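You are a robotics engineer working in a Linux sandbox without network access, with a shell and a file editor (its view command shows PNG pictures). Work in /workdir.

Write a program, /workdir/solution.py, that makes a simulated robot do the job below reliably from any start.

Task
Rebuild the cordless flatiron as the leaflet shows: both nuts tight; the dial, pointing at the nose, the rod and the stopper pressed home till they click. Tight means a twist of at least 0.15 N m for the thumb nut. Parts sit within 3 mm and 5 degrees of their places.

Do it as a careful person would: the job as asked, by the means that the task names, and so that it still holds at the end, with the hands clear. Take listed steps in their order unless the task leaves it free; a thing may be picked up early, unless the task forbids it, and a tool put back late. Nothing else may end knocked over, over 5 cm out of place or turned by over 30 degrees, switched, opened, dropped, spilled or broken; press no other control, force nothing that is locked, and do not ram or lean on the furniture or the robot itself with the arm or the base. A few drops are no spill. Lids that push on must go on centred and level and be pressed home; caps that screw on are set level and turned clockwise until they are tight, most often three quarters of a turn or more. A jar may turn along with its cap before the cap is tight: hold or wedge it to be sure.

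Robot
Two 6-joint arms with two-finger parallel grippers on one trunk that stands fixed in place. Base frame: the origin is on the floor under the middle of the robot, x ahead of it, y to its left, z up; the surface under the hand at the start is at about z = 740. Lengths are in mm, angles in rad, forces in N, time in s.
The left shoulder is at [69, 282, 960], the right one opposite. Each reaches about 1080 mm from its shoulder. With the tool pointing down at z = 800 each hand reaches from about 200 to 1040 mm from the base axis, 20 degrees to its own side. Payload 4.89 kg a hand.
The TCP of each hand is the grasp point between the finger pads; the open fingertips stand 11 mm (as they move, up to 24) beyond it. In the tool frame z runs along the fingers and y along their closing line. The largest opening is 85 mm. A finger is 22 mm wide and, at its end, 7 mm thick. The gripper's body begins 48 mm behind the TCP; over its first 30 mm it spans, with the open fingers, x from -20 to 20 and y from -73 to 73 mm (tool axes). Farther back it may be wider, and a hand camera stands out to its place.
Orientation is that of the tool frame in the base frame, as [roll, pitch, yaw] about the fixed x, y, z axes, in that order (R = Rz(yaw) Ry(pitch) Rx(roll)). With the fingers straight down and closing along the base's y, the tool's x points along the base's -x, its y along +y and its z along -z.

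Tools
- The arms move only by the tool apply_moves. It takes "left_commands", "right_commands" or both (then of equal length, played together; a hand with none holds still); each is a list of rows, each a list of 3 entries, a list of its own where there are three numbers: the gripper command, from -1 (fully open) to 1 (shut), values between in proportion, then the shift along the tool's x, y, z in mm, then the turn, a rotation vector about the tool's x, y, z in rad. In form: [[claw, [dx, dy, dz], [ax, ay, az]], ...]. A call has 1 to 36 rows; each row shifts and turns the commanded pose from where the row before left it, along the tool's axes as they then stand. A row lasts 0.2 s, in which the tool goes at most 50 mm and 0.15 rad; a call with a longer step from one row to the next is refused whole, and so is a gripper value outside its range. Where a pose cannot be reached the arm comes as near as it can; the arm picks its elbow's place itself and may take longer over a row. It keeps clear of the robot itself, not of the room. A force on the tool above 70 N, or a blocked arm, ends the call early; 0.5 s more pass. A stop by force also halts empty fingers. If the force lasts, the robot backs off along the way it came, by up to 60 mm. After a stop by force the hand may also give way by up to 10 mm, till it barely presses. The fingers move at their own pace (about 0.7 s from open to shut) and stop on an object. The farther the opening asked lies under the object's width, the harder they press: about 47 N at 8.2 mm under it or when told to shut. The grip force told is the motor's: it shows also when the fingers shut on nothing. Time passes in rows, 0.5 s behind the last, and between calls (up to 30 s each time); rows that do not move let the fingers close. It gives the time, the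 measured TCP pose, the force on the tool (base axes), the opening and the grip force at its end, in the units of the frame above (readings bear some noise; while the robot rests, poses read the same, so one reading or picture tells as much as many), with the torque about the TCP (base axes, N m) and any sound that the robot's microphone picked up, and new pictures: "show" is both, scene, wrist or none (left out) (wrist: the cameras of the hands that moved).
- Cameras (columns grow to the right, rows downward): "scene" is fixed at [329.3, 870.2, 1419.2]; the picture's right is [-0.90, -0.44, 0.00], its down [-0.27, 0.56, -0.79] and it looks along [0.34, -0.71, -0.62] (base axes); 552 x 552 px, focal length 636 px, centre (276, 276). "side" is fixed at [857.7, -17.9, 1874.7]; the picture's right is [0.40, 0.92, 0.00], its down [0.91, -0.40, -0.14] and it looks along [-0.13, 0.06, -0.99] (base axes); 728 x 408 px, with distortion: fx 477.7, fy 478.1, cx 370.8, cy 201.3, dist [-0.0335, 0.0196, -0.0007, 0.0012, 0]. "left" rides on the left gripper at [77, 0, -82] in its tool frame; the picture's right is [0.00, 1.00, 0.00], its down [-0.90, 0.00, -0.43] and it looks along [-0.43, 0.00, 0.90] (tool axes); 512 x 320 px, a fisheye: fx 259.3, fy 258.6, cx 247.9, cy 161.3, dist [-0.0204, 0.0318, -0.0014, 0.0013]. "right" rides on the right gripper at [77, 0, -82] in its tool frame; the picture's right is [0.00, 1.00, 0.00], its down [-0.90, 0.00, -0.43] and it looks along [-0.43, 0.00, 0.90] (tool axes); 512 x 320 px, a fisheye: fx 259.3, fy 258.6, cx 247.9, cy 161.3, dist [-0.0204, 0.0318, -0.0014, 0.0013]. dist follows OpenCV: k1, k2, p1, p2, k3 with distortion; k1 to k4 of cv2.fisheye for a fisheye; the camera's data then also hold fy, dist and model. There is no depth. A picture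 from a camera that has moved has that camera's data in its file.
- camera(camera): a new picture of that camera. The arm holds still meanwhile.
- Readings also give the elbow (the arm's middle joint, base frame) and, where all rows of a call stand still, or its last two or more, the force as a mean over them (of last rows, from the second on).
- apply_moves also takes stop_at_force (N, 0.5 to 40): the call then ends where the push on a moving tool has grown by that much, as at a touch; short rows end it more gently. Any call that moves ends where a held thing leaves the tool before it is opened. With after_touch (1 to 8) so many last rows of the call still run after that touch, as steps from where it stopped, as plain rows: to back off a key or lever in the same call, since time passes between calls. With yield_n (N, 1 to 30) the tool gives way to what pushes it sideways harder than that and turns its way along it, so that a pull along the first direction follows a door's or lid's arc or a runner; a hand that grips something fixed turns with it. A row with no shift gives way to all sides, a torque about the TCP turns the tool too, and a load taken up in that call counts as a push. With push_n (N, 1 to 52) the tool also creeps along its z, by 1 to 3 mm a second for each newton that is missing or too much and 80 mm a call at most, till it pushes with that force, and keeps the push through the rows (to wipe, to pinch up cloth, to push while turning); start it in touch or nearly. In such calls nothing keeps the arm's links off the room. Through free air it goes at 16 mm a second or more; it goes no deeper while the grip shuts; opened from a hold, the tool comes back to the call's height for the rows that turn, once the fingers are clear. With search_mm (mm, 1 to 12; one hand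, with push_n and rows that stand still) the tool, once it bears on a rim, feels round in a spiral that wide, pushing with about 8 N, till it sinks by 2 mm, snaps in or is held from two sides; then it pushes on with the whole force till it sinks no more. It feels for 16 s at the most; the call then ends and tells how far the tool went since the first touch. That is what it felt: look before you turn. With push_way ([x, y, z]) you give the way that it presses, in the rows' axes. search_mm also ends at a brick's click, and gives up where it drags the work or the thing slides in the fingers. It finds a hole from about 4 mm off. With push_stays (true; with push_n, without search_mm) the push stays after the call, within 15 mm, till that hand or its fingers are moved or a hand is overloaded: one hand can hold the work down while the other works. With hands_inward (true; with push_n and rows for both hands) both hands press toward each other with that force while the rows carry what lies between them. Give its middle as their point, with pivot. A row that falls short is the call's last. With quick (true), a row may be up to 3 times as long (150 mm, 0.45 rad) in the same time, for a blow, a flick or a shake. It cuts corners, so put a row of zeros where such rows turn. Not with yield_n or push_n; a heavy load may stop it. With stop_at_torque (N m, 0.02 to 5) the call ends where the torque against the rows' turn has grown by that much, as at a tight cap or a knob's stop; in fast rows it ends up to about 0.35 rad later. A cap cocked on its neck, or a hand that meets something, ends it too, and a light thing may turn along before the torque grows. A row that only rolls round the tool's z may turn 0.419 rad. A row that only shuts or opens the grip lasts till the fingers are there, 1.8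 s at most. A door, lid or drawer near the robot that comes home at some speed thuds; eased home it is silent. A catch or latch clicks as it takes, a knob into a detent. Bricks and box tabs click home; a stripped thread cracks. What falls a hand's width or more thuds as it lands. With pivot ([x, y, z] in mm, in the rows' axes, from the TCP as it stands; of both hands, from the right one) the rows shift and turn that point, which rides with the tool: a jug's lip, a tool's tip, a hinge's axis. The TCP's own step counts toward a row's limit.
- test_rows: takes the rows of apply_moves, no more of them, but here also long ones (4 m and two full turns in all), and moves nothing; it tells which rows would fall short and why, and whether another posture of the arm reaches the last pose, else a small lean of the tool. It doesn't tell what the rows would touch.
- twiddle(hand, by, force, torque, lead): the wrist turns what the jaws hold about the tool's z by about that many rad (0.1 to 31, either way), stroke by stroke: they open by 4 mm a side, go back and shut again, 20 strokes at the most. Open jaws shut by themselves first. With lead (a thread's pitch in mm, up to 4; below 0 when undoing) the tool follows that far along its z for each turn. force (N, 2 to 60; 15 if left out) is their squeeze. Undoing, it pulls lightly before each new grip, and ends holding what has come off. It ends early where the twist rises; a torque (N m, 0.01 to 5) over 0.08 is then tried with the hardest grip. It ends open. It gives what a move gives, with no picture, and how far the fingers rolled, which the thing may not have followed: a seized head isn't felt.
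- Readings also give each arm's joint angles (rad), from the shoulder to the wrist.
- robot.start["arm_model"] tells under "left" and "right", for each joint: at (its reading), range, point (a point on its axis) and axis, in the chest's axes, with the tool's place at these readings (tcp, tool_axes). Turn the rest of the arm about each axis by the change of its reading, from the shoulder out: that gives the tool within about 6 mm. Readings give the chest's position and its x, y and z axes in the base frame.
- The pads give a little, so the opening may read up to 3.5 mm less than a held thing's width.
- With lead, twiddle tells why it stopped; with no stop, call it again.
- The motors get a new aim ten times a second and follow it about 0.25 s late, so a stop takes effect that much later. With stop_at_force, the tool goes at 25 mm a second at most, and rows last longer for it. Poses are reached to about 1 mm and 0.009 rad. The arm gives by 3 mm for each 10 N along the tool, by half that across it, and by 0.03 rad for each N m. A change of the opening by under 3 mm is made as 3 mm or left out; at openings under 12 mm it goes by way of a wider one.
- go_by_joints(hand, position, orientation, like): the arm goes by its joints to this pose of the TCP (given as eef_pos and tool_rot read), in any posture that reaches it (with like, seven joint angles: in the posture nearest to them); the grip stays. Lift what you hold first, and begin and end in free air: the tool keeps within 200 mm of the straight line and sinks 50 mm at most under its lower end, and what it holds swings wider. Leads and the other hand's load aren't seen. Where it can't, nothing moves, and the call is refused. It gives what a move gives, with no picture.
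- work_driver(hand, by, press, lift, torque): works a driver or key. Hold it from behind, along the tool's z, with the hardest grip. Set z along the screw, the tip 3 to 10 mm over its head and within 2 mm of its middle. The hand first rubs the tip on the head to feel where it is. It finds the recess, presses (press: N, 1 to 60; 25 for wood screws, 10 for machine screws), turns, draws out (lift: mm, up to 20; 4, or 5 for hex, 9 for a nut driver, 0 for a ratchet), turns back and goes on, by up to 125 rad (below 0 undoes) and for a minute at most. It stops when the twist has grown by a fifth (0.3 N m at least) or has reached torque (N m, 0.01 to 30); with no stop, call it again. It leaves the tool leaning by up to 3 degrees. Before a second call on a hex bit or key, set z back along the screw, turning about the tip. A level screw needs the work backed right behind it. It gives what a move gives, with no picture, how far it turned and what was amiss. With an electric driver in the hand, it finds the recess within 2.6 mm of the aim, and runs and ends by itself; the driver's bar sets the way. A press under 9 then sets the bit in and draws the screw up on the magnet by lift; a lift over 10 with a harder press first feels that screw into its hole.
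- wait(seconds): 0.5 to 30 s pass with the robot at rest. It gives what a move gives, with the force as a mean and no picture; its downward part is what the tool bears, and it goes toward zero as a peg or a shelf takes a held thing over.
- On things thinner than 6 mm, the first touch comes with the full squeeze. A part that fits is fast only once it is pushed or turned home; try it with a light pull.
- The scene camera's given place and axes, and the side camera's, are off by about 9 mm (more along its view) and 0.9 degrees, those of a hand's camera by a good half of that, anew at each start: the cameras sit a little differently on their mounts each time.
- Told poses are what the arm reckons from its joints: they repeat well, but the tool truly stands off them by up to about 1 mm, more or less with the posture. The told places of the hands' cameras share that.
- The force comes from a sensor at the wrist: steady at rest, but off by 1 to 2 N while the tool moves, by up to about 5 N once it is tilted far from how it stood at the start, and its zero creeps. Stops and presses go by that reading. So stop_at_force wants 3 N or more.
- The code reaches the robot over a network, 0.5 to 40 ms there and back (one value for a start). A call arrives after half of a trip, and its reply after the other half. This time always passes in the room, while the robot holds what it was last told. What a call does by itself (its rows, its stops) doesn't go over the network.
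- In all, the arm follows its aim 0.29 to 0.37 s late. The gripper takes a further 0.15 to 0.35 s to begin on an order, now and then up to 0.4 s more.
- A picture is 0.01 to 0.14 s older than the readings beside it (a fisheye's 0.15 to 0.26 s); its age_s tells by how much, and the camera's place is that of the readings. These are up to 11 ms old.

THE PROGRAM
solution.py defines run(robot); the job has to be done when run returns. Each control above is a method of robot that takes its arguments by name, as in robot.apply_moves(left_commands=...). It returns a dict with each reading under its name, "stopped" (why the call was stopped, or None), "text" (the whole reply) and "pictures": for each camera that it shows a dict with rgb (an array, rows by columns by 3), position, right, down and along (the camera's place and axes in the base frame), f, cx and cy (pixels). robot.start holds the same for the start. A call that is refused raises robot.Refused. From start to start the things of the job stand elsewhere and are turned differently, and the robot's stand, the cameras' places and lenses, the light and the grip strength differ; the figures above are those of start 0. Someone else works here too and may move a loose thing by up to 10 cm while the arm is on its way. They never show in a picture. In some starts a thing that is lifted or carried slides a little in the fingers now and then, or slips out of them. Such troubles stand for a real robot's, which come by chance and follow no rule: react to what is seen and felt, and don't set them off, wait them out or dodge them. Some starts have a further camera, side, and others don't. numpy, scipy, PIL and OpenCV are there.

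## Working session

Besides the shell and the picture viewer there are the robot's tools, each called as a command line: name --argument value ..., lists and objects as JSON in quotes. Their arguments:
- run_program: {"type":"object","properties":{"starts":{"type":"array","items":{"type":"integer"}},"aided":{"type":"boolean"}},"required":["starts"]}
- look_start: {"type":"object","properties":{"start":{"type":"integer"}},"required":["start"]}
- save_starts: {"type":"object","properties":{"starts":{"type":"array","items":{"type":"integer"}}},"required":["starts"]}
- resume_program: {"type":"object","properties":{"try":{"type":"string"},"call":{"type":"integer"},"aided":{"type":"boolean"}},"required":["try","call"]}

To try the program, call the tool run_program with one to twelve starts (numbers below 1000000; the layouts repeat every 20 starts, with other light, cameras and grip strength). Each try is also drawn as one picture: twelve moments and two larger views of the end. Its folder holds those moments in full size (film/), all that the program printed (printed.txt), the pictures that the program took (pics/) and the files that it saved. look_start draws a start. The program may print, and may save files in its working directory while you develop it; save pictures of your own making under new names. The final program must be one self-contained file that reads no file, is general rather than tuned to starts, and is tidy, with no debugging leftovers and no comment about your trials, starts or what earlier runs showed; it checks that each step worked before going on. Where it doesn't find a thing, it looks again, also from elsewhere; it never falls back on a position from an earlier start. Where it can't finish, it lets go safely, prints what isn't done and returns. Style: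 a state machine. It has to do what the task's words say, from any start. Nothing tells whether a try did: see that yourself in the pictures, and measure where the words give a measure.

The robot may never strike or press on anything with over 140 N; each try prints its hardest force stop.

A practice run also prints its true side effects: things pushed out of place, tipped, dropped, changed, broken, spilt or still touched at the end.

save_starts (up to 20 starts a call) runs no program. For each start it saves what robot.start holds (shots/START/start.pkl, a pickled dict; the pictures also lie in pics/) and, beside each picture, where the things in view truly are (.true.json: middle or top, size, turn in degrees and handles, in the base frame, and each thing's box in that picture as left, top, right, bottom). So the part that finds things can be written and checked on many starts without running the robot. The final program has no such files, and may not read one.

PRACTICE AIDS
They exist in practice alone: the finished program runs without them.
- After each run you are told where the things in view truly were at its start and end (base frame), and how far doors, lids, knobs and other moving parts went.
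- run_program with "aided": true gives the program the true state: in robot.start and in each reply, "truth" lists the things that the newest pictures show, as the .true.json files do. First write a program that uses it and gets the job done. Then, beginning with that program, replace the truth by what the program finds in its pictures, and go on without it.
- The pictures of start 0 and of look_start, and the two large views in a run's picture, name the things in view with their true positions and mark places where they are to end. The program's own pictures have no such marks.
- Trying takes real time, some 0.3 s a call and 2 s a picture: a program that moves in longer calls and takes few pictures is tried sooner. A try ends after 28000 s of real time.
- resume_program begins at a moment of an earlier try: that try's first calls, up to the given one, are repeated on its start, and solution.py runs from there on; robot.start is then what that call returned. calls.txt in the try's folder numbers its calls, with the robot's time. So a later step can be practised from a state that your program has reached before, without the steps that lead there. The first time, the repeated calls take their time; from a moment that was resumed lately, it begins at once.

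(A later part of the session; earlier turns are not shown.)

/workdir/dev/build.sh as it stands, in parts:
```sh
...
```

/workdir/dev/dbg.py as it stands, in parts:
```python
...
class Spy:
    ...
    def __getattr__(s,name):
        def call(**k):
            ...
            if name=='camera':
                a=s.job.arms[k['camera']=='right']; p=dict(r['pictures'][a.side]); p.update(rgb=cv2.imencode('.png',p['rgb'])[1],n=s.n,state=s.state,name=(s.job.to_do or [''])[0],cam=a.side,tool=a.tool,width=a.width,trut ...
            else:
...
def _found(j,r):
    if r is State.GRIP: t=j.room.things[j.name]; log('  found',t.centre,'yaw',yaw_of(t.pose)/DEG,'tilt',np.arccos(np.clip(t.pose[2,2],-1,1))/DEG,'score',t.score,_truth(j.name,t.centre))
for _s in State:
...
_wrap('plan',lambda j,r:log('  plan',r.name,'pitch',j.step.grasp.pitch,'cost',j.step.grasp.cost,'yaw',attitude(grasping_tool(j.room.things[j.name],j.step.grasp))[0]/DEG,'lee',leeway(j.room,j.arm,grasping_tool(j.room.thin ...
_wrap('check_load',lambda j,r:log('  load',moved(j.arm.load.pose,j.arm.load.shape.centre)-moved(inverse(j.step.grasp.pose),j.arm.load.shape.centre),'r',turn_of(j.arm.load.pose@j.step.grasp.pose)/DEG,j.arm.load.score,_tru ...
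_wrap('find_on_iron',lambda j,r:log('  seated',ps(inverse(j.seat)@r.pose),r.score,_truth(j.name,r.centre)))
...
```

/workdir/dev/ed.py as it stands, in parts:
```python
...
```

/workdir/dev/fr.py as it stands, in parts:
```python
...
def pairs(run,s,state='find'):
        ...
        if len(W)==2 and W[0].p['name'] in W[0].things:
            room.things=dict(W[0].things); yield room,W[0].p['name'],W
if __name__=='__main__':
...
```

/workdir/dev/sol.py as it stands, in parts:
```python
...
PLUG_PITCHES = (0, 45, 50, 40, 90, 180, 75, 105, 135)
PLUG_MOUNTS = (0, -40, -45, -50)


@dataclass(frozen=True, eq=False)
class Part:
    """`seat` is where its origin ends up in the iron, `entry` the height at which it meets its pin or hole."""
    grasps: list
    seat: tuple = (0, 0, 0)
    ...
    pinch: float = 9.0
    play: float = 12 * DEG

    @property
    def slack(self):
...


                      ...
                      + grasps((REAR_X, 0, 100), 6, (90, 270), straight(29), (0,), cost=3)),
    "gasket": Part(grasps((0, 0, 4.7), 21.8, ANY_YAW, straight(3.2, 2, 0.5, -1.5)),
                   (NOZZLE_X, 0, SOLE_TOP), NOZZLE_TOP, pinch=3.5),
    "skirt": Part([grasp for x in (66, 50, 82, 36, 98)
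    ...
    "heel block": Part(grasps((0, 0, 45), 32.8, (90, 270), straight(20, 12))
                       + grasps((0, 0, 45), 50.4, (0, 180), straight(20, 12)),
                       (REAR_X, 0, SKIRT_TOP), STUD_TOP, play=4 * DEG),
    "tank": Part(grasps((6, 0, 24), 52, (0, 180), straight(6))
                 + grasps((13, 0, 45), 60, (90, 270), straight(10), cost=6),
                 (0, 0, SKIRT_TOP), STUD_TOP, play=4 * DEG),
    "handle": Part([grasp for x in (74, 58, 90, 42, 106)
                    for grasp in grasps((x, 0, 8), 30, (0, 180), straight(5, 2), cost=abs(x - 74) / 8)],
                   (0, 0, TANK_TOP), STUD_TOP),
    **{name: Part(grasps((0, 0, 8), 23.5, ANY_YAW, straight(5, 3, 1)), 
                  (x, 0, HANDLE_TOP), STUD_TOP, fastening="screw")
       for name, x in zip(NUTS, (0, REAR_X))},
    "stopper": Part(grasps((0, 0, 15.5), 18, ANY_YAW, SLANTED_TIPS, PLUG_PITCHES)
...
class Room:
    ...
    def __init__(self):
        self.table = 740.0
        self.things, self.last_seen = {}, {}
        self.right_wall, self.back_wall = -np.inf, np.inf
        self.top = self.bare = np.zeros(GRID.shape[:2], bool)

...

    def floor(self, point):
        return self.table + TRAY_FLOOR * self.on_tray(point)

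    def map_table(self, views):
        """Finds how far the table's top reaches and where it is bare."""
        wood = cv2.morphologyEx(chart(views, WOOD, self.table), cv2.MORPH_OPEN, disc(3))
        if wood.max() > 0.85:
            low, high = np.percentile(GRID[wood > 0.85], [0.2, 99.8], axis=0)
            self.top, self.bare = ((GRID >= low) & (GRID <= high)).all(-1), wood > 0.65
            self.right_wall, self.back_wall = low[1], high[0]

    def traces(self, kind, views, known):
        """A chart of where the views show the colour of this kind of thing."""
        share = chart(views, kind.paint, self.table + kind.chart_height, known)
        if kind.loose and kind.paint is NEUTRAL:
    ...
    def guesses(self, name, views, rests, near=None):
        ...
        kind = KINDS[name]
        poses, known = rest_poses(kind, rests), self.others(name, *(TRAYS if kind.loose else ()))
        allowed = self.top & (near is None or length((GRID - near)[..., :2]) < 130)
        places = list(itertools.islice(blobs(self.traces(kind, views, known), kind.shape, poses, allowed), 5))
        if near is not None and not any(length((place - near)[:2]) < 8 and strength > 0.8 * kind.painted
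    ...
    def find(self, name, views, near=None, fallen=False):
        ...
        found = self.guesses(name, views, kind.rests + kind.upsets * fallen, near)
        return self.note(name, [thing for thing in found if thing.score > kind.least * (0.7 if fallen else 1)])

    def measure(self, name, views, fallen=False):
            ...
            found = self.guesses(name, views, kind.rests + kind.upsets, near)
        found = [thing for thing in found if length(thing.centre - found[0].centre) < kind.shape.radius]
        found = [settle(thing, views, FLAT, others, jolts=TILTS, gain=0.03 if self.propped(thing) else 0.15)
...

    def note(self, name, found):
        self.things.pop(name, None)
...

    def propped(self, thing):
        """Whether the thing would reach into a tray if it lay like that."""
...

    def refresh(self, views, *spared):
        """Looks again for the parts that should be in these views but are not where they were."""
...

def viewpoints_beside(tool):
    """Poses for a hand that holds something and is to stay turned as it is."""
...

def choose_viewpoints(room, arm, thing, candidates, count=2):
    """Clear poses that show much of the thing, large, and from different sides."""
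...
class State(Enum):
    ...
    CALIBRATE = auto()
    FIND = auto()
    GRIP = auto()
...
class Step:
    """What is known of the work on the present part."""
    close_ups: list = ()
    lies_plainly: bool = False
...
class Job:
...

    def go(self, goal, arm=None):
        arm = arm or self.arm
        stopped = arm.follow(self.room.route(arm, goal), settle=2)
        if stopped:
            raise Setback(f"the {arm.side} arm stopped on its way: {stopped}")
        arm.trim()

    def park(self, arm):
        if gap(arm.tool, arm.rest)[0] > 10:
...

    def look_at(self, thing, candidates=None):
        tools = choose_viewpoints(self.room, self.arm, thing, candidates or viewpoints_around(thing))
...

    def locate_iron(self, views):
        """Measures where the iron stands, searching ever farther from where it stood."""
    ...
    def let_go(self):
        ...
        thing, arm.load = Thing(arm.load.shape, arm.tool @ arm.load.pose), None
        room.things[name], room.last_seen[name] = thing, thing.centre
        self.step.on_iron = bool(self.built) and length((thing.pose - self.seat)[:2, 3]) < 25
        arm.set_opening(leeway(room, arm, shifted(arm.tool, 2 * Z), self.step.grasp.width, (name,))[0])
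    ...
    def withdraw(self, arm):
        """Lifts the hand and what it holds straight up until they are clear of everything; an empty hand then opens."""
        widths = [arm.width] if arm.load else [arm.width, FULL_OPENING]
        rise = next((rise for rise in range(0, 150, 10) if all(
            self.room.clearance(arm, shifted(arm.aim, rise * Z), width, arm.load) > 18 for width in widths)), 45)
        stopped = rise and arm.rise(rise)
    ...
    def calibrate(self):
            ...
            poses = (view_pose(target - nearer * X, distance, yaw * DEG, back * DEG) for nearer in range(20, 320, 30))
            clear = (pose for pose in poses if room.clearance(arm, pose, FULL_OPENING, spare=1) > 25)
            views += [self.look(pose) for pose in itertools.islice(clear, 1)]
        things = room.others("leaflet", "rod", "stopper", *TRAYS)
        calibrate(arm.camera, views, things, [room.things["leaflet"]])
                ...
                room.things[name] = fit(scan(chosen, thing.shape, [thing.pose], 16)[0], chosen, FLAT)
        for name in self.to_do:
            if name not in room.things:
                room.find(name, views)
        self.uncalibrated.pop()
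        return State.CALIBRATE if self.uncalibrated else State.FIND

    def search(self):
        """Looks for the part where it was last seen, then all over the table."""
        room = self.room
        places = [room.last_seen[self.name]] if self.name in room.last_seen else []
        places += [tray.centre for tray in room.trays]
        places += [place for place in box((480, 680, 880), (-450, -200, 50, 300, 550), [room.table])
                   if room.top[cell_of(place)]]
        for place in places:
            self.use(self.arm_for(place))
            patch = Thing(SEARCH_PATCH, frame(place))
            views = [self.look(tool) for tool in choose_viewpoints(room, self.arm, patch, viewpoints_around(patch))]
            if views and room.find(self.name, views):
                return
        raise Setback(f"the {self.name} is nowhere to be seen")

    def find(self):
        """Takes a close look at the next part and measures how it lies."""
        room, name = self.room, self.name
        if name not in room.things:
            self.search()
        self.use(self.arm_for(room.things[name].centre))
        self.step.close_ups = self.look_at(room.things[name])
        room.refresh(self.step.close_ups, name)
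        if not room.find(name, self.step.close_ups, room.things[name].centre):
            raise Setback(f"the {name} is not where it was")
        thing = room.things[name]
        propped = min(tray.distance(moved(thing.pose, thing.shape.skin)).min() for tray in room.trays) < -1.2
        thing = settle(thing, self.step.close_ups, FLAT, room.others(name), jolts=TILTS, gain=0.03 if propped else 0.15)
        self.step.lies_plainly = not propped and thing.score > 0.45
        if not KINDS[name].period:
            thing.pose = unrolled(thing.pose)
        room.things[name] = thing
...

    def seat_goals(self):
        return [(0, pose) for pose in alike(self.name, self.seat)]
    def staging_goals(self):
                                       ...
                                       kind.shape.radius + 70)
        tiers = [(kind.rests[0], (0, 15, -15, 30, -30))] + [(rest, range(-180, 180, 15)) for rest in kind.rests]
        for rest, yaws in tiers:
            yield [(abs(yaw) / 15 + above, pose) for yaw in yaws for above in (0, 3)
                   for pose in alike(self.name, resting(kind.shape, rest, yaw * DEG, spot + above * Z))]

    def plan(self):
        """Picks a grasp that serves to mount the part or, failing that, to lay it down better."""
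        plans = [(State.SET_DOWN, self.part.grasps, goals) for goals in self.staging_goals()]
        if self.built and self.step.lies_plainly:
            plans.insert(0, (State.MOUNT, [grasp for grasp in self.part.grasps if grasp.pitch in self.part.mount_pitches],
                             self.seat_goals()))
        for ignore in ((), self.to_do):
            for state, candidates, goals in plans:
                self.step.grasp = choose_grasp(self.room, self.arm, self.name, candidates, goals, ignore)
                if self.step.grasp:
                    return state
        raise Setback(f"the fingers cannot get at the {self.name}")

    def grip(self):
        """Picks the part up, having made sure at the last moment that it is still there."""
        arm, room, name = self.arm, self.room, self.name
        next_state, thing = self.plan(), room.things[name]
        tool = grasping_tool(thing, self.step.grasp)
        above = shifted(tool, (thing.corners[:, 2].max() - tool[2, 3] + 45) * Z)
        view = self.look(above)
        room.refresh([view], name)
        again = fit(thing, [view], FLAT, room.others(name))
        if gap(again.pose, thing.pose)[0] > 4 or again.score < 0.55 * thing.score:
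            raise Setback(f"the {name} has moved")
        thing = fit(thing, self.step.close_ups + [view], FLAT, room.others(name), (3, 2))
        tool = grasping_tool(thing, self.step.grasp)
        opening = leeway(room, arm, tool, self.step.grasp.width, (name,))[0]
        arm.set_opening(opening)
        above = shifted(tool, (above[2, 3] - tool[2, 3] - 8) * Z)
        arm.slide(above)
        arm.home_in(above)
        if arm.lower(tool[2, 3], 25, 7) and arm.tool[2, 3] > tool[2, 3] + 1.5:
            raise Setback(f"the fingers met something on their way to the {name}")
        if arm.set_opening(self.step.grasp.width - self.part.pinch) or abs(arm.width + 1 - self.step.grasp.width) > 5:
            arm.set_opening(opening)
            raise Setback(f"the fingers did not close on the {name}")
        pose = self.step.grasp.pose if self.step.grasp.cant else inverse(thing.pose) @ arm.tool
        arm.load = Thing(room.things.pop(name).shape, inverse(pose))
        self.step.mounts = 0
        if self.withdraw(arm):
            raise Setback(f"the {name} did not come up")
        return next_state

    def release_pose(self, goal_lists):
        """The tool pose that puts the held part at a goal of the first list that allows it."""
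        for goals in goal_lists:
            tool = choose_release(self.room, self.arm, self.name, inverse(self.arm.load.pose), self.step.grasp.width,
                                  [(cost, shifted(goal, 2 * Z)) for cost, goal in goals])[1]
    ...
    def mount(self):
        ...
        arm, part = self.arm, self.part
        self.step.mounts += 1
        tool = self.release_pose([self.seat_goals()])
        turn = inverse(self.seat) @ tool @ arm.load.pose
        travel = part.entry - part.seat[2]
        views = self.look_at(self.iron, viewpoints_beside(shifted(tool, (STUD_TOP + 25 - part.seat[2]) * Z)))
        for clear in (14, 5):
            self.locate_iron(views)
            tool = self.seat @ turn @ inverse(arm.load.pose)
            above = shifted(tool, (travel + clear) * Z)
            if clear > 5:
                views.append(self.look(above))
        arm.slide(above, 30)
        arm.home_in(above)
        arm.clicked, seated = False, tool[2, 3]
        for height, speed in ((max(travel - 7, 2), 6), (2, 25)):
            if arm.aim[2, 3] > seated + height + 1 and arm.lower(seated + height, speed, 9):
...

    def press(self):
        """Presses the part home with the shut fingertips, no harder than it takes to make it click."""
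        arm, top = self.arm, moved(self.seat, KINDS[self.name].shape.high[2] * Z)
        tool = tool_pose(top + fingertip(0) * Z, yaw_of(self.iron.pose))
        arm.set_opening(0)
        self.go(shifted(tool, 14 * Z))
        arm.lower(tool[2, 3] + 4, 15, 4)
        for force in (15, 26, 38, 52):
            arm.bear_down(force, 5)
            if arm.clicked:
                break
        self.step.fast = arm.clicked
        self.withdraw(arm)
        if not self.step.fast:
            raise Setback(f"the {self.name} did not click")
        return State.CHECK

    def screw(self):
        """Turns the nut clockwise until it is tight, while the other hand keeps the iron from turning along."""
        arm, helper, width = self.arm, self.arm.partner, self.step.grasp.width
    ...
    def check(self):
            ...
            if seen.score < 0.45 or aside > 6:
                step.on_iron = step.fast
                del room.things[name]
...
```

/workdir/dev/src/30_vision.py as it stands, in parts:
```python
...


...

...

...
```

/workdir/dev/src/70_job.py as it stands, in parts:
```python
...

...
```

```bash
cd /workdir/dev; export OMP_NUM_THREADS=1 OPENBLAS_NUM_THREADS=1; python - <<'E'
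from ed import sub
sub('30',
'FREE = (10, 10, 10, 0.3, 0.3, 0.3)\n','''FREE = (10, 10, 10, 0.3, 0.3, 0.3)
AS_GRIPPED = (3, 0.5, 0.03, 1e-4, 1e-4, 0.1)
BETWEEN_PADS = (5, 0.5, 5, 0.01, 0.2, 0.05)
''',
('def settle(','def agreement'),'''def evidence(thing, views):
    """The length of edge that the thing explains; it tells apart ways of lying that share an outline."""
    return (thing.score - 0.25) * sum(Matches(view, thing, (), 1.0).expected for view in views)


def settle(thing, views, usual, wider, jolts, others=(), axes=np.eye(3), gain=0.12):
    """Fits the thing within its usual freedom, unless it fits clearly better within the wider one."""
    plain = fit(thing, views, usual, others, (8, 4, 3, 2), axes)
    about = frame(plain.centre, axes)
    starts = [plain.pose] + [about @ jolt @ inverse(about) @ plain.pose for jolt in jolts if plain.score < 0.6]
    free = likeliest(fit(Thing(thing.shape, pose), views, wider, others, (8, 5, 3, 2), axes) for pose in starts)
    return free if free.score > plain.score + gain else plain


''')
sub('50',
('        found = [thing for thing in found if length(thing.centre - found[0]','    def note'),
'''        rivals = [thing for thing in found if length(thing.centre - found[0].centre) < kind.shape.radius
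                  and (found[0].score < 0.6 or thing.score > found[0].score - 0.1)]
        rivals = [settle(thing, views, FLAT, FREE, TILTS, others, gain=0.03 if self.propped(thing) else 0.15)
                  for thing in rivals[:4]]
        rivals = [thing for thing in rivals if thing.score > max(kind.least + 0.1, likeliest(rivals).score - 0.1)]
        return self.note(name, max(rivals, key=lambda thing: evidence(thing, views), default=None))

''',
'        return self.note(name, [thing for thing in found if thing.score > kind.least * (0.7 if fallen else 1)])',
'        return self.note(name, found[0] if found and found[0].score > kind.least * (0.7 if fallen else 1) else None)',
('    def note(','    def propped'),'''    def note(self, name, thing):
        """Records where a thing is, or with None that it is missing; tells which."""
        self.things.pop(name, None)
        if thing:
            self.things[name], self.last_seen[name] = thing, thing.centre
        return bool(thing)

''',
'    def refresh(','''    def lies_plainly(self, name):
        """Whether the thing is well seen and rests on a flat surface, so that its height and tilt are certain."""
        thing = self.things[name]
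        level = any(length(thing.pose[2, :3] - frame(turn=rest)[2, :3]) < 0.01 for rest in KINDS[name].rests)
        return level and thing.score > 0.45 and not self.propped(thing)

    def refresh(''')
sub('25',
'PLUG_MOUNTS = (0, -40, -45, -50)\n','PLUG_MOUNTS = (0, -40, -45, -50)\nRIGHTING = (45, 135)\n',
'straight(3.2, 2, 0.5, -1.5)),','straight(3.2, 2, 0.5, -1.5))\n                   + grasps((0, 0, 4.7), 21.8, (0, 180), straight(2, 0.5), RIGHTING, cost=3),',
'(0, 180), straight(20, 12)),','''(0, 180), straight(20, 12))
                       + grasps((0, 0, 27), 33, (90, 270), straight(8), RIGHTING, cost=3)
                       + grasps((0, 0, 27), 50.6, (0, 180), straight(8), RIGHTING, cost=3),''',
'straight(10), cost=6),','''straight(10), cost=6)
                 + grasps((10, 0, 20), 52, (0, 180), straight(6), RIGHTING, cost=3)
                 + grasps((13, 0, 45), 60, (90, 270), straight(5), (45,), cost=8),''',
'straight(5, 3, 1)), \n','straight(5, 3, 1))\n                  + grasps((0, 0, 8), 23.5, ANY_YAW, straight(3.5, 1, -1), RIGHTING, cost=3),\n',
'''    """`seat` is where its origin ends up in the iron, `entry` the height at which it meets its pin or hole."""
''','''    """How a part is handled.

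    `seat` is where its origin ends up in the iron, `entry` the height at which it meets its pin or hole,
    `pinch` how far under its width the fingers are asked to close, `play` how askew it may sit before
    it is made fast, and `give` how far it may slide in the fingers before it is gripped anew.
    """
''',
'    play: float = 12 * DEG\n','    play: float = 12 * DEG\n    give: float = 2.6\n',
'(0, 0, SKIRT_TOP), STUD_TOP, play=4 * DEG)','(0, 0, SKIRT_TOP), STUD_TOP, play=4 * DEG, give=4)',
'(0, 0, TANK_TOP), STUD_TOP)','(0, 0, TANK_TOP), STUD_TOP, give=5)')
sub('60',
('def viewpoints_beside','def choose_viewpoints'),'''def viewpoints_beside(tool, side):
    """Poses to one side for a hand that holds something and is to stay turned as it is."""
    return [shifted(tool, shift) for shift in box((-50, 0, 50, 100), side * np.array([90, 130, 170]), [0])]


''')
sub('70',
'    FIND = auto()','    SEARCH = auto()\n    FIND = auto()',
('    close_ups: list','    on_iron'),'''    places: list = ()
    fallen: bool = False
    close_ups: list = ()
    grasp: Grasp = None
    spurned: tuple = ()
    hold: np.ndarray = None
    regrips: int = 0
    descents: int = 0
''',
('    def go(self','    def park'),'''    def go(self, goal, arm=None):
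        arm = arm or self.arm
        stopped = arm.follow(self.room.route(arm, goal), settle=2)
        if stopped:
            raise Setback(f"the {arm.side} arm stopped on its way: {stopped}")
        arm.trim()

''',
('    def look_at(','    def locate_iron'),'''    def look_from_first(self, tools, space):
        """A list with the picture from the first of these poses that has so much space, if any has."""
        arm = self.arm
        clear = (tool for tool in tools if self.room.clearance(arm, tool, arm.width, arm.load, spare=1) > space)
        return [self.look(tool) for tool in itertools.islice(clear, 1)]

    def look_at(self, thing, candidates=None, count=2):
        tools = choose_viewpoints(self.room, self.arm, thing, candidates or viewpoints_around(thing), count)
        if not tools:
            raise Setback("there is no clear place to look from")
        return [self.look(tool) for tool in tools]

    def check_load(self, view):
        """Measures how the part sits in the fingers; of pictures that agree, the clearest counts."""
        arm, step, others = self.arm, self.step, self.room.others(*TRAYS)
        before = Thing(arm.load.shape, view.tool @ arm.load.pose, arm.load.score)
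        usual = BETWEEN_PADS if before.shape.radius > 45 else AS_GRIPPED
        held = settle(before, [view], usual, BETWEEN_PADS, SLIDES, others, view.tool[:3, :3])
        if held.score < 0.3:
            raise Setback(f"the {self.name} does not show between the fingers as it should")
        if support(before, [view], others) > held.score - 0.12:
            held = likeliest([before, held])
        view.carried, arm.load = [held], Thing(held.shape, inverse(view.tool) @ held.pose, held.score)
        slide = gap(inverse(step.hold), inverse(arm.load.pose))[0]
        if step.regrips < 2 and (slide > self.part.give or length(step.hold[:3, 2] - arm.load.pose[:3, 2]) > 7 * DEG):
            step.regrips += 1
            raise Setback(f"the {self.name} has slid in the fingers")

''',
'''        room.things[name], room.last_seen[name] = thing, thing.centre
''','''        room.note(name, thing)
        self.step.places = ()
''',
'[arm.width, FULL_OPENING]','[arm.width, 0, FULL_OPENING]',
'arm.load) > 18 for','arm.load) > 25 for',
('            clear = (pose for pose in poses if','        things = room.others'),'            views += self.look_from_first(poses, 25)\n',
('        for name in self.to_do:\n            if name not in','        self.uncalibrated.pop'),'''        for name in self.to_do:
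            known = room.things.get(name)
            if not known or known.score < 0.55:
                found = room.guesses(name, views[-len(CALIBRATION_VIEWS):], KINDS[name].rests)
                if found and found[0].score > (known.score if known else KINDS[name].least):
                    room.note(name, found[0])
''',
('    def search(self):','    def seat_goals'),'''    def search(self):
        """Looks for the part where it was last seen, then place by place all over the table."""
        room, name, step = self.room, self.name, self.step
        if not step.places:
            last = room.last_seen.get(name, room.trays[0].centre)
            places = [*box((480, 680, 880), (-450, -200, 50, 300, 550), [room.table])]
            places = sorted((place for place in places if room.top[cell_of(place)]), key=lambda p: length(p - last))
            step.places = [last] + [tray.centre for tray in room.trays if not step.fallen] + places
        while step.places:
            patch = Thing(SEARCH_PATCH, frame((*step.places.pop(0)[:2], room.table)))
            self.use(self.arm_for(patch.centre))
            views = [self.look(tool) for tool in choose_viewpoints(room, self.arm, patch, viewpoints_around(patch))]
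            room.refresh(views)
            if views and room.find(name, views, fallen=step.fallen):
                return State.FIND
        step.tries, step.fallen, step.on_iron = step.tries + 2, True, bool(self.built)
        raise Setback(f"the {name} is nowhere to be seen")

    def find(self):
        """Takes a close look at the next part and measures how it lies."""
        room, name, step = self.room, self.name, self.step
        if name not in room.things:
            return State.SEARCH
        self.use(self.arm_for(room.things[name].centre))
        step.close_ups = self.look_at(room.things[name])
        room.refresh(step.close_ups, name)
        if not room.measure(name, step.close_ups, step.fallen):
            raise Setback(f"the {name} is not where it was")
        return State.GRIP

''',
'for rest in kind.rests]','for rest in kind.rests + kind.upsets]','for above in (0, 3)','for above in (0, 3, 6)',
('    def plan(self):','    def grip(self)'),'''    def plan(self):
        """Picks a grasp that serves to mount the part or, failing that, to lay it down better."""
        step = self.step
        untried = [grasp for grasp in self.part.grasps if grasp not in step.spurned]
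        plans = [(State.SET_DOWN, untried, goals) for goals in self.staging_goals()]
        if self.built and (step.on_iron or self.room.lies_plainly(self.name)):
            direct = [grasp for grasp in untried if grasp.pitch in self.part.mount_pitches]
            plans.insert(0, (State.MOUNT, direct, self.seat_goals()))
        for ignore in ((), self.to_do):
            for state, candidates, goals in plans:
                step.grasp = choose_grasp(self.room, self.arm, self.name, candidates, goals, ignore)
                if step.grasp:
                    return state
        step.spurned = ()
        raise Setback(f"the fingers cannot get at the {self.name}")

''',
('    def grip(self):','    def release_pose'),'''    def grip(self):
        """Picks the part up, having made sure at the last moment that it is still there."""
        arm, room, name, step = self.arm, self.room, self.name, self.step
        next_state, thing = self.plan(), room.things[name]
        grasp, spurned = step.grasp, step.spurned
        step.spurned += (grasp,)
        tool = grasping_tool(thing, grasp)
        above = shifted(tool, (thing.corners[:, 2].max() - tool[2, 3] + 45) * Z)
        view = self.look(above)
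        room.refresh([view], name)
        again = fit(thing, [view], FLAT, room.others(name))
        if gap(again.pose, thing.pose)[0] > 4 or again.score < 0.55 * thing.score:
            step.spurned = spurned
            raise Setback(f"the {name} has moved")
        thing = fit(thing, step.close_ups + [view], FLAT, room.others(name), (3, 2))
        tool = grasping_tool(thing, grasp)
        opening = leeway(room, arm, tool, grasp.width, (name,))[0]
        arm.set_opening(opening)
        above = shifted(tool, (above[2, 3] - tool[2, 3] - 8) * Z)
        arm.slide(above)
        arm.home_in(above)
        if arm.lower(tool[2, 3], 25, 7) and arm.tool[2, 3] > tool[2, 3] + 1.5:
            raise Setback(f"the fingers met something on their way to the {name}")
        if arm.set_opening(grasp.width - self.part.pinch) or abs(arm.width + 1 - grasp.width) > 5:
            arm.set_opening(opening)
            raise Setback(f"the fingers did not close on the {name}")
        step.hold = inverse(grasp.pose) if grasp.cant else inverse(arm.tool) @ thing.pose
        step.spurned, step.descents = (), 0
        arm.load = Thing(room.things.pop(name).shape, step.hold)
        if self.withdraw(arm) or not self.holding:
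            raise Setback(f"the {name} did not come up")
        return next_state

''',
('        self.step.mounts += 1','        arm.slide(above, 30)'),'''        tool = self.release_pose([self.seat_goals()])
        turn = inverse(self.seat) @ tool @ arm.load.pose
        on_table, aside = shifted(tool, -part.seat[2] * Z), arm.aim[1, 3] - tool[1, 3]
        side, travel = np.copysign(1, aside), part.entry - part.seat[2]
        views = self.look_from_first([shifted(on_table, (0, side * 160, height)) for height in range(50, 200, 25)], 20)
        views += self.look_at(self.iron, viewpoints_beside(shifted(on_table, (STUD_TOP + 20) * Z), side), 1)
        self.locate_iron(views)
        hover = max(travel + 14, STUD_TOP - 15 - part.seat[2])
        views.append(self.look(shifted(self.seat @ turn @ inverse(arm.load.pose), hover * Z)))
        self.locate_iron(views)
        self.step.descents += 1
        tool = self.seat @ turn @ inverse(arm.load.pose)
        above = shifted(tool, (travel + 5) * Z)
''',
('    def press(self):','    def screw'),'''    def press(self):
        """Presses the part home with the shut fingertips, no harder than it takes to make it click."""
        arm, top = self.arm, moved(self.seat, KINDS[self.name].shape.high[2] * Z)
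        tool = tool_pose(top + fingertip(0) * Z, yaw_of(self.iron.pose))
        self.withdraw(arm)
        arm.set_opening(0)
        self.go(shifted(tool, 14 * Z))
        arm.lower(tool[2, 3] + 4, 15, 4)
        for force in (15, 26, 38, 52):
            arm.bear_down(force, 5)
            if arm.clicked:
                break
        self.step.fast = arm.clicked
        self.withdraw(arm)
        if not self.step.fast:
            raise Setback(f"the {self.name} did not click")
        return State.CHECK

''',
'''                step.tries, step.lies_plainly = step.tries + 1, True
''','''                step.tries, step.on_iron = step.tries + 1, True
''',
'''                step.on_iron = step.fast
''','''                step.on_iron, step.fallen = step.fast, True
''',
'elif not room.find(name, self.look_at(self.iron), self.iron.centre):','elif not room.measure(name, self.look_at(self.iron)):',
'''            del self.room.things[self.name]
        elif''','''            self.room.note(self.name, None)
            step.fallen = True
        elif''',
'return State.MOUNT if step.mounts == 1 else State.SET_DOWN','''step.descents += step.descents > 0
            return State.MOUNT if step.descents == 2 else State.SET_DOWN''')
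sub('50','''        return self.note(name, max(rivals''','''        if not kind.period:
            rivals = [Thing(thing.shape, unrolled(thing.pose), thing.score) for thing in rivals]
        return self.note(name, max(rivals''')
E
sh build.sh dbg.py; cat > t11.py <<'E'
from fr import *
class R: start=pickle.load(open('/workdir/shots/7/start.pkl','rb')); Refused=KeyError
for a in sys.argv[1:]:
  run,ss=a.split(':')
  for s in ss.split(','):
    V=runviews(run,s); j=Job(R); last=None; out={}
    for v in V.values():
        nm=v.p['name']; v.truth=v.p['truth']
        if not v.load: last=None; continue
        j.to_do=[nm]; j.room.things=v.things
        if last is None: j.step=Step(hold=v.p['load']); j.arm.load=Thing(v.load.shape,v.p['load']); last=(v.p['n'],nm)
        msg=''
        try: j.check_load(v)
        except Setback as e: msg=str(e)[-20:]
        h=Thing(v.load.shape,v.tool@j.arm.load.pose,j.arm.load.score); t=tr(v,nm,h.centre)
        out.setdefault(last,[]).append((np.r_[(h.centre-t['centre'])@v.tool[:3,:3],h.score,np.arccos(h.pose[2,2])/DEG,t['tilt'],gap(inverse(j.step.hold),inverse(j.arm.load.pose))[0]],msg))
    for nm,o in out.items():
        m=np.mean([x[0] for x in o],0)
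        if any(x[1] for x in o) or abs(m[:2]).max()>1.2 or m[-1]>1.8: print(s,*nm,m.round(1),o[-1][0].round(1),[x[1][:8] for x in o])
E
python t11.py 9:100,103,104,105,106,107,108,109,112,113 8:10,16,2,7
```

```text
100 198 heel block [-0.6 -0.1  0.1  0.7  0.7  0.3  2.1] [-1.2 -0.1  0.8  0.7  1.7  1.   5.6] ['', '', ' slid in']
100 462 stopper [ 0.9  0.5 -1.2  0.8  1.9  1.   3.9] [0.3 0.5 0.8 0.8 0.4 1.  3.3] [' slid in', ' slid in', '']
100 637 rod [0.3 0.4 0.9 0.9 0.6 0.7 2.4] [0.6 0.3 1.  0.9 0.3 0.  2.4] ['', '', '']
103 149 dial [-0.9  1.3  0.3  0.8  0.2  0.   0.8] [-0.7  1.5  0.   0.8  0.2  0.   0.8] ['', '', '']
103 256 handle [ 0.6  1.2 -0.1  0.8  0.4  0.3  2.2] [ 1.1  1.4 -0.   0.9  0.6  1.   2.1] ['', '', '']
103 287 front nut [ 0.3  1.6 -0.   0.9  0.2  0.   0.4] [0.4 0.9 0.2 0.9 0.1 0.  0.4] ['', '', '']
104 117 skirt [ 1.1  0.3 -0.7  0.7  0.5  0.   2.8] [ 0.9  0.5 -0.2  0.8  0.4  0.   3.9] ['', ' slid in', ' slid in']
104 194 heel block [ 0.1 -0.3 -0.4  0.7  2.9  2.7 10.8] [ 0.3 -0.3  0.   0.7  0.4  0.  10.8] [' slid in', ' slid in', '']
104 295 front nut [-1.3  0.3  2.6  0.8  0.5  0.   2.3] [-0.1  0.1  1.2  0.9  1.   0.   1.9] ['', '', '']
105 117 skirt [-1.2  0.2  0.3  0.8  0.4  0.   6. ] [-1.2  0.2  0.3  0.8  0.4  0.   6. ] [' slid in']
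106 115 skirt [ 1.5 -0.3 -1.   0.7  0.2  0.   0.6] [ 1.4 -0.1 -1.   0.7  0.1  0.   0.6] ['', '', '']
109 134 gasket [ -65.9   41.6 -101.2    0.     0.    29.     0. ] [ -65.9   41.6 -101.2    0.     0.    29.     0. ] ['fingers ']
112 125 skirt [ 1.4  0.7 -0.6  0.7  0.3  0.   1. ] [ 1.1  0.9 -0.9  0.7  0.1  0.   1. ] ['', '', '']
112 288 front nut [-1.6 -0.3  1.6  0.9  5.7  8.7  4.4] [-1.6 -0.5  1.5  0.9  5.3  6.   4.4] [' slid in', ' slid in', '']
113 116 skirt [ 2.  -0.1  0.2  0.8  0.3  0.3  0.8] [ 2.3 -0.  -0.   0.8  0.3  1.   0.8] ['', '', '']
113 193 heel block [ 0.3 -0.1  2.4  0.8  0.7  0.3  2.9] [-0.1 -0.1  2.6  0.8  0.3  1.   2.9] [' slid in', ' slid in', '']
10 218 heel block [-0.1 -0.3 -0.5  0.7  0.7  0.7  5.1] [-0.2 -0.  -0.6  0.7  0.2  0.   5.1] [' slid in', ' slid in', '']
10 312 front nut [1.2 0.5 0.  0.9 0.8 0.7 0.7] [1.1 0.7 0.3 0.9 1.8 2.  0.7] ['', '', '']
16 188 heel block [-0.4  0.5  0.6  0.7  0.3  0.3  2.9] [-1.   0.3  1.5  0.7  0.6  1.   7.2] ['', '', ' slid in']
16 280 front nut [ 2.5  0.6 -2.3  0.8 17.6  1.7 10.5] [ 2.3  0.3 -2.5  0.8 16.2  3.  10.5] [' slid in', ' slid in', '']
2 171 dial [-1.6  0.4 -0.2  0.7  0.1  0.   1.3] [-1.3  0.7 -0.1  0.7  0.1  0.   1.3] ['', '', '']
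2 299 front nut [-0.1  1.5 -0.   0.9  3.9  3.7  0.2] [-0.   1.4  0.1  0.9 11.2 11.   0.2] ['', '', '']
2 420 stopper [-1.1  0.7  1.   0.7  1.6  2.7  2.4] [-2.   0.7  1.9  0.8  2.8  4.   3.5] ['', ' slid in', ' slid in']
2 475 rod [ 0.5  1.5 -0.2  0.8  0.2  0.   0.6] [ 1.   1.8 -0.1  0.8  0.1  0.   0.6] ['', '', '']
```

```bash
cd /workdir/dev; export OMP_NUM_THREADS=1 OPENBLAS_NUM_THREADS=1; python - <<'E'
from ed import sub
sub('25','(REAR_X, 0, SKIRT_TOP), STUD_TOP, play=4 * DEG)','(REAR_X, 0, SKIRT_TOP), STUD_TOP, play=4 * DEG, give=3.5)')
sub('50',
'''        self.things, self.last_seen = {}, {}
''','''        self.things, self.last_seen, self.built = {}, {}, ()
''',
('    def floor(self','    def map_table'),'''    def floor(self, point):
        """The height of what lies under this point: the table, a tray or the iron."""
        floor = self.table + TRAY_FLOOR * self.on_tray(point)
        if self.built:
            column = box([point[0]], [point[1]], self.table + np.arange(HANDLE_TOP + 1))
            return column[self.things["soleplate"].distance(column) < 0.1, 2].max(initial=floor)
        return floor

''',
('    def traces(','        share = chart'),'''    def accounted_for(self, name):
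        """The things whose colours are not to be taken for this one's; of the iron, only its grey parts."""
        if not KINDS[name].loose or not self.built:
            return self.others(name, *TRAYS * KINDS[name].loose)
        showing = self.built[2:] or self.built
        return self.others(name, "soleplate", *TRAYS) + [
            Thing(KINDS[part].shape, self.things["soleplate"].pose @ frame(PARTS[part].seat))
            for part in showing if {KINDS[name].paint, KINDS[part].paint} <= {WHITE, NEUTRAL, BLACK}]

    def traces(self, name, views):
        """A chart of where the views show the colour of this thing."""
        kind, known = KINDS[name], self.accounted_for(name)
''',
'self.traces(kind, views, known)','self.traces(name, views)',
'self.others(name, *(TRAYS if kind.loose else ()))','self.others(name, *TRAYS * kind.loose)')
sub('70',
'    places: list = ()','    places: list = None','        self.step.places = ()','        self.step.places = None',
'        if not step.places:','        if step.places is None:',
'        step.tries, step.fallen, step.on_iron = step.tries + 2, True, bool(self.built)','        step.places, step.tries, step.fallen, step.on_iron = None, step.tries + 2, True, bool(self.built)',
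'''        if not room.measure(name, step.close_ups, step.fallen):
            raise Setback(f"the {name} is not where it was")
        return State.GRIP
''','''        return State.GRIP if room.measure(name, step.close_ups, step.fallen) else State.SEARCH
''',
'    descents: int = 0','    second_go: bool = False',
'        step.spurned, step.descents = (), 0','        step.spurned, step.second_go = (), False',
'        self.step.descents += 1\n','',
'''        tool = self.release_pose([self.seat_goals()])
''','''        first_go, self.step.second_go = not self.step.second_go, False
        tool = self.release_pose([self.seat_goals()])
''',
'''            raise Setback(f"the {self.name} did not go down''','''            self.step.second_go = first_go
            raise Setback(f"the {self.name} did not go down''',
'''step.descents += step.descents > 0
            return State.MOUNT if step.descents == 2 else State.SET_DOWN''','return State.MOUNT if step.second_go else State.SET_DOWN',
'self.to_do, self.built = list(PARTS), ()\n        self.overview, self.step = [], Step()','self.to_do, self.overview, self.step = list(PARTS), [], Step()')
p='src/70_job.py'; s=open(p).read().replace('self.built','self.room.built'); open(p,'w').write(s)
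sub('dbg.py','built=s.job.built','built=s.job.room.built',"    if r is State.GRIP: t=","    if r is State.SEARCH: log('  SETBACK find (missing)')\n    if r is State.GRIP: t=",
"_wrap('check_load',","_wrap('check_load',",)
sub('fr.py',"room.things=dict(W[0].things);","room.things=dict(W[0].things); room.built=W[0].p['built'];")
E
sh build.sh dbg.py; (python fr.py F 9:100,106 > /tmp/a.txt & python fr.py 9:108,113,101 > /tmp/b.txt; wait); cat /tmp/a.txt /tmp/b.txt
cat > pl.py <<'E'
# plans for every rest of every part
from fr import *
class R: start=pickle.load(open('/workdir/shots/8/start.pkl','rb')); Refused=KeyError
for room,name,W in pairs(9,108):
    if name=='gasket': break
j=Job(R); j.room=room; j.arm.partner.aim=j.arm.partner.rest; base=dict(room.things)
for name in sys.argv[1:] or ('gasket','front nut','heel block','tank','rod'):
    k=KINDS[name]
    for rest in k.rests+k.upsets:
        out=[]
        for yaw in (0,70,140,210,280):
            room.things=dict(base); P=resting(k.shape,rest,yaw*DEG,np.array([540,-200,740.])); room.things[name]=Thing(k.shape,P if k.period else unrolled(P),.7); j.to_do=[name]; j.step=Step(); t0=time.time()
            try:
                st=j.plan(); g=j.step.grasp; j.arm.load=Thing(k.shape,inverse(g.pose)); th=room.things.pop(name)
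                T=j.release_pose(j.staging_goals() if st is State.SET_DOWN else [j.seat_goals()])@j.arm.load.pose
                out.append(f"{st.name[0]} p{g.pitch} w{g.width:.0f} ->tilt{np.arccos(np.clip(T[2,2],-1,1))/DEG:.0f} h{moved(T,k.shape.corners)[:,2].min()-740:.0f} self{gripper_shape(round(g.width+8)).distance(moved(j.arm.load.pose,k.shape.skin)).min():.0f} {time.time()-t0:.0f}s")
            except Setback as e: out.append(str(e)[:20])
            j.arm.load=None
        print(name,(rest/DEG).round(),' | '.join(out),flush=True)
E
python pl.py
```

```text
100 sole 0.64; gask 0.79; skir 0.75; dial 0.67; heel 0.75; tank 0.68; hand 0.70; fron 0.73; rear 0.68; rear 0.77; stop 0.43; stop 0.64; stop 0.58; rod 0.00; rod 0.00; rod 0.00
106 sole 0.70; gask 0.85 chg[('rod', array([ 708., -382.,  754.]), 0.5)]; skir 0.68; dial 0.60; heel 0.82; tank 0.66; hand 0.79; hand 0.77; fron 0.74; rear 0.64; stop 0.46; stop 0.66; rod 0.82; rod 0.77
108 sole 0.71; gask 0.84 chg[('stopper', array([ 752., -304.,  755.]), 0.59)]; skir 0.74; skir 0.70; dial 0.71; heel 0.78; tank 0.66; hand 0.75; fron 0.75; rear 0.68 chg[('stopper', array([ 753., -304.,  755.]), 0.46)]; stop 0.53; stop 0.48; stop 0.50; rod 0.83
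113 sole 0.68; gask 0.86; skir 0.72; dial 0.66; heel 0.71; tank 0.69; hand 0.79; fron 0.79; fron 0.79; rear 0.66; stop 0.62; stop 0.72; rod 0.00; rod 0.00; rod 0.79; rod 0.79
101 sole 0.72; gask 0.73; gask 0.80; gask 0.83; gask 0.74; gask 0.61; gask 0.83; gask 0.80; gask 0.78; gask 0.83; gask 0.74; gask 0.76; gask 0.77
gasket [0. 0. 0.] M p0 w22 ->tilt0 h10 self4 1s | M p0 w22 ->tilt0 h10 self4 1s | M p0 w22 ->tilt0 h10 self4 1s | M p0 w22 ->tilt0 h10 self4 1s | M p0 w22 ->tilt0 h10 self4 1s
gasket [ 0. 90.  0.] S p-45 w22 ->tilt0 h3 self4 1s | S p-45 w22 ->tilt0 h3 self4 1s | S p45 w22 ->tilt0 h3 self4 1s | S p45 w22 ->tilt0 h3 self4 1s | S p-45 w22 ->tilt0 h3 self4 1s
front nut [0. 0. 0.] M p0 w24 ->tilt0 h101 self4 0s | M p0 w24 ->tilt0 h101 self4 0s | M p0 w24 ->tilt0 h101 self4 0s | M p0 w24 ->tilt0 h101 self4 0s | M p0 w24 ->tilt0 h101 self4 0s
front nut [ 0. 90.  0.] S p-45 w24 ->tilt0 h0 self4 0s | S p-45 w24 ->tilt0 h0 self4 0s | S p45 w24 ->tilt0 h0 self4 1s | S p45 w24 ->tilt0 h0 self4 1s | S p-45 w24 ->tilt0 h0 self4 1s
front nut [  0. 180.   0.] S p-135 w24 ->tilt90 h0 self4 9s | S p-135 w24 ->tilt90 h0 self4 9s | S p-135 w24 ->tilt90 h0 self4 9s | S p-135 w24 ->tilt90 h0 self4 9s | S p-135 w24 ->tilt90 h0 self4 9s
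heel block [0. 0. 0.] M p0 w50 ->tilt0 h30 self4 0s | M p0 w50 ->tilt0 h30 self4 0s | M p0 w50 ->tilt0 h30 self4 0s | M p0 w50 ->tilt0 h30 self4 0s | M p0 w33 ->tilt0 h30 self5 0s
heel block [ 0. 90.  0.] S p-45 w51 ->tilt0 h0 self4 0s | S p-45 w51 ->tilt0 h0 self4 0s | S p45 w51 ->tilt0 h0 self4 0s | S p45 w51 ->tilt0 h0 self4 0s | S p-45 w51 ->tilt0 h0 self4 0s
heel block [90.  0.  0.] S p45 w33 ->tilt0 h0 self4 0s | S p-45 w33 ->tilt0 h0 self4 0s | S p-45 w33 ->tilt0 h0 self4 0s | S p45 w33 ->tilt0 h0 self4 0s | S p45 w33 ->tilt0 h0 self4 0s
heel block [  0. 180.   0.] S p-135 w51 ->tilt90 h0 self4 0s | S p-135 w51 ->tilt90 h0 self4 0s | S p-135 w51 ->tilt90 h0 self4 0s | S p-135 w51 ->tilt90 h0 self4 0s | S p-135 w51 ->tilt90 h0 self4 0s
tank [0. 0. 0.] M p0 w52 ->tilt0 h30 self4 0s | M p0 w52 ->tilt0 h30 self4 0s | M p0 w52 ->tilt0 h30 self4 0s | M p0 w52 ->tilt0 h30 self4 0s | M p0 w52 ->tilt0 h30 self4 0s
tank [ 0. 90.  0.] S p-45 w52 ->tilt0 h0 self4 0s | S p-45 w52 ->tilt0 h0 self4 0s | S p-45 w52 ->tilt0 h0 self4 0s | S p-45 w52 ->tilt0 h0 self4 0s | S p-45 w52 ->tilt0 h0 self4 0s
tank [90.  0.  0.] S p45 w60 ->tilt0 h0 self4 0s | S p-45 w60 ->tilt0 h0 self4 0s | S p-45 w60 ->tilt0 h0 self4 0s | S p45 w60 ->tilt0 h0 self4 0s | S p45 w60 ->tilt0 h0 self4 0s
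tank [-90.  -0.  -0.] S p-45 w60 ->tilt0 h0 self4 0s | S p45 w60 ->tilt0 h0 self4 0s | S p45 w60 ->tilt0 h0 self4 0s | S p-45 w60 ->tilt0 h0 self4 0s | S p-45 w60 ->tilt0 h0 self4 0s
tank [  0. 180.   0.] S p-135 w52 ->tilt90 h0 self4 0s | S p-135 w52 ->tilt90 h0 self4 0s | S p-135 w52 ->tilt90 h0 self4 0s | S p-135 w52 ->tilt90 h0 self4 0s | S p-135 w52 ->tilt90 h0 self4 0s
rod [ 0. 84.  0.] M p-45 w18 ->tilt0 h61 self4 0s | M p-45 w18 ->tilt0 h61 self4 0s | M p-45 w18 ->tilt0 h61 self4 0s | M p-45 w18 ->tilt0 h61 self4 0s | M p-45 w18 ->tilt0 h61 self4 0s
rod [  0. 180.   0.] S p-135 w18 ->tilt84 h0 self4 17s | S p-135 w18 ->tilt84 h0 self4 17s | S p-135 w18 ->tilt84 h0 self4 17s | S p-135 w18 ->tilt84 h0 self4 17s | S p-135 w18 ->tilt84 h0 self4 17s
```

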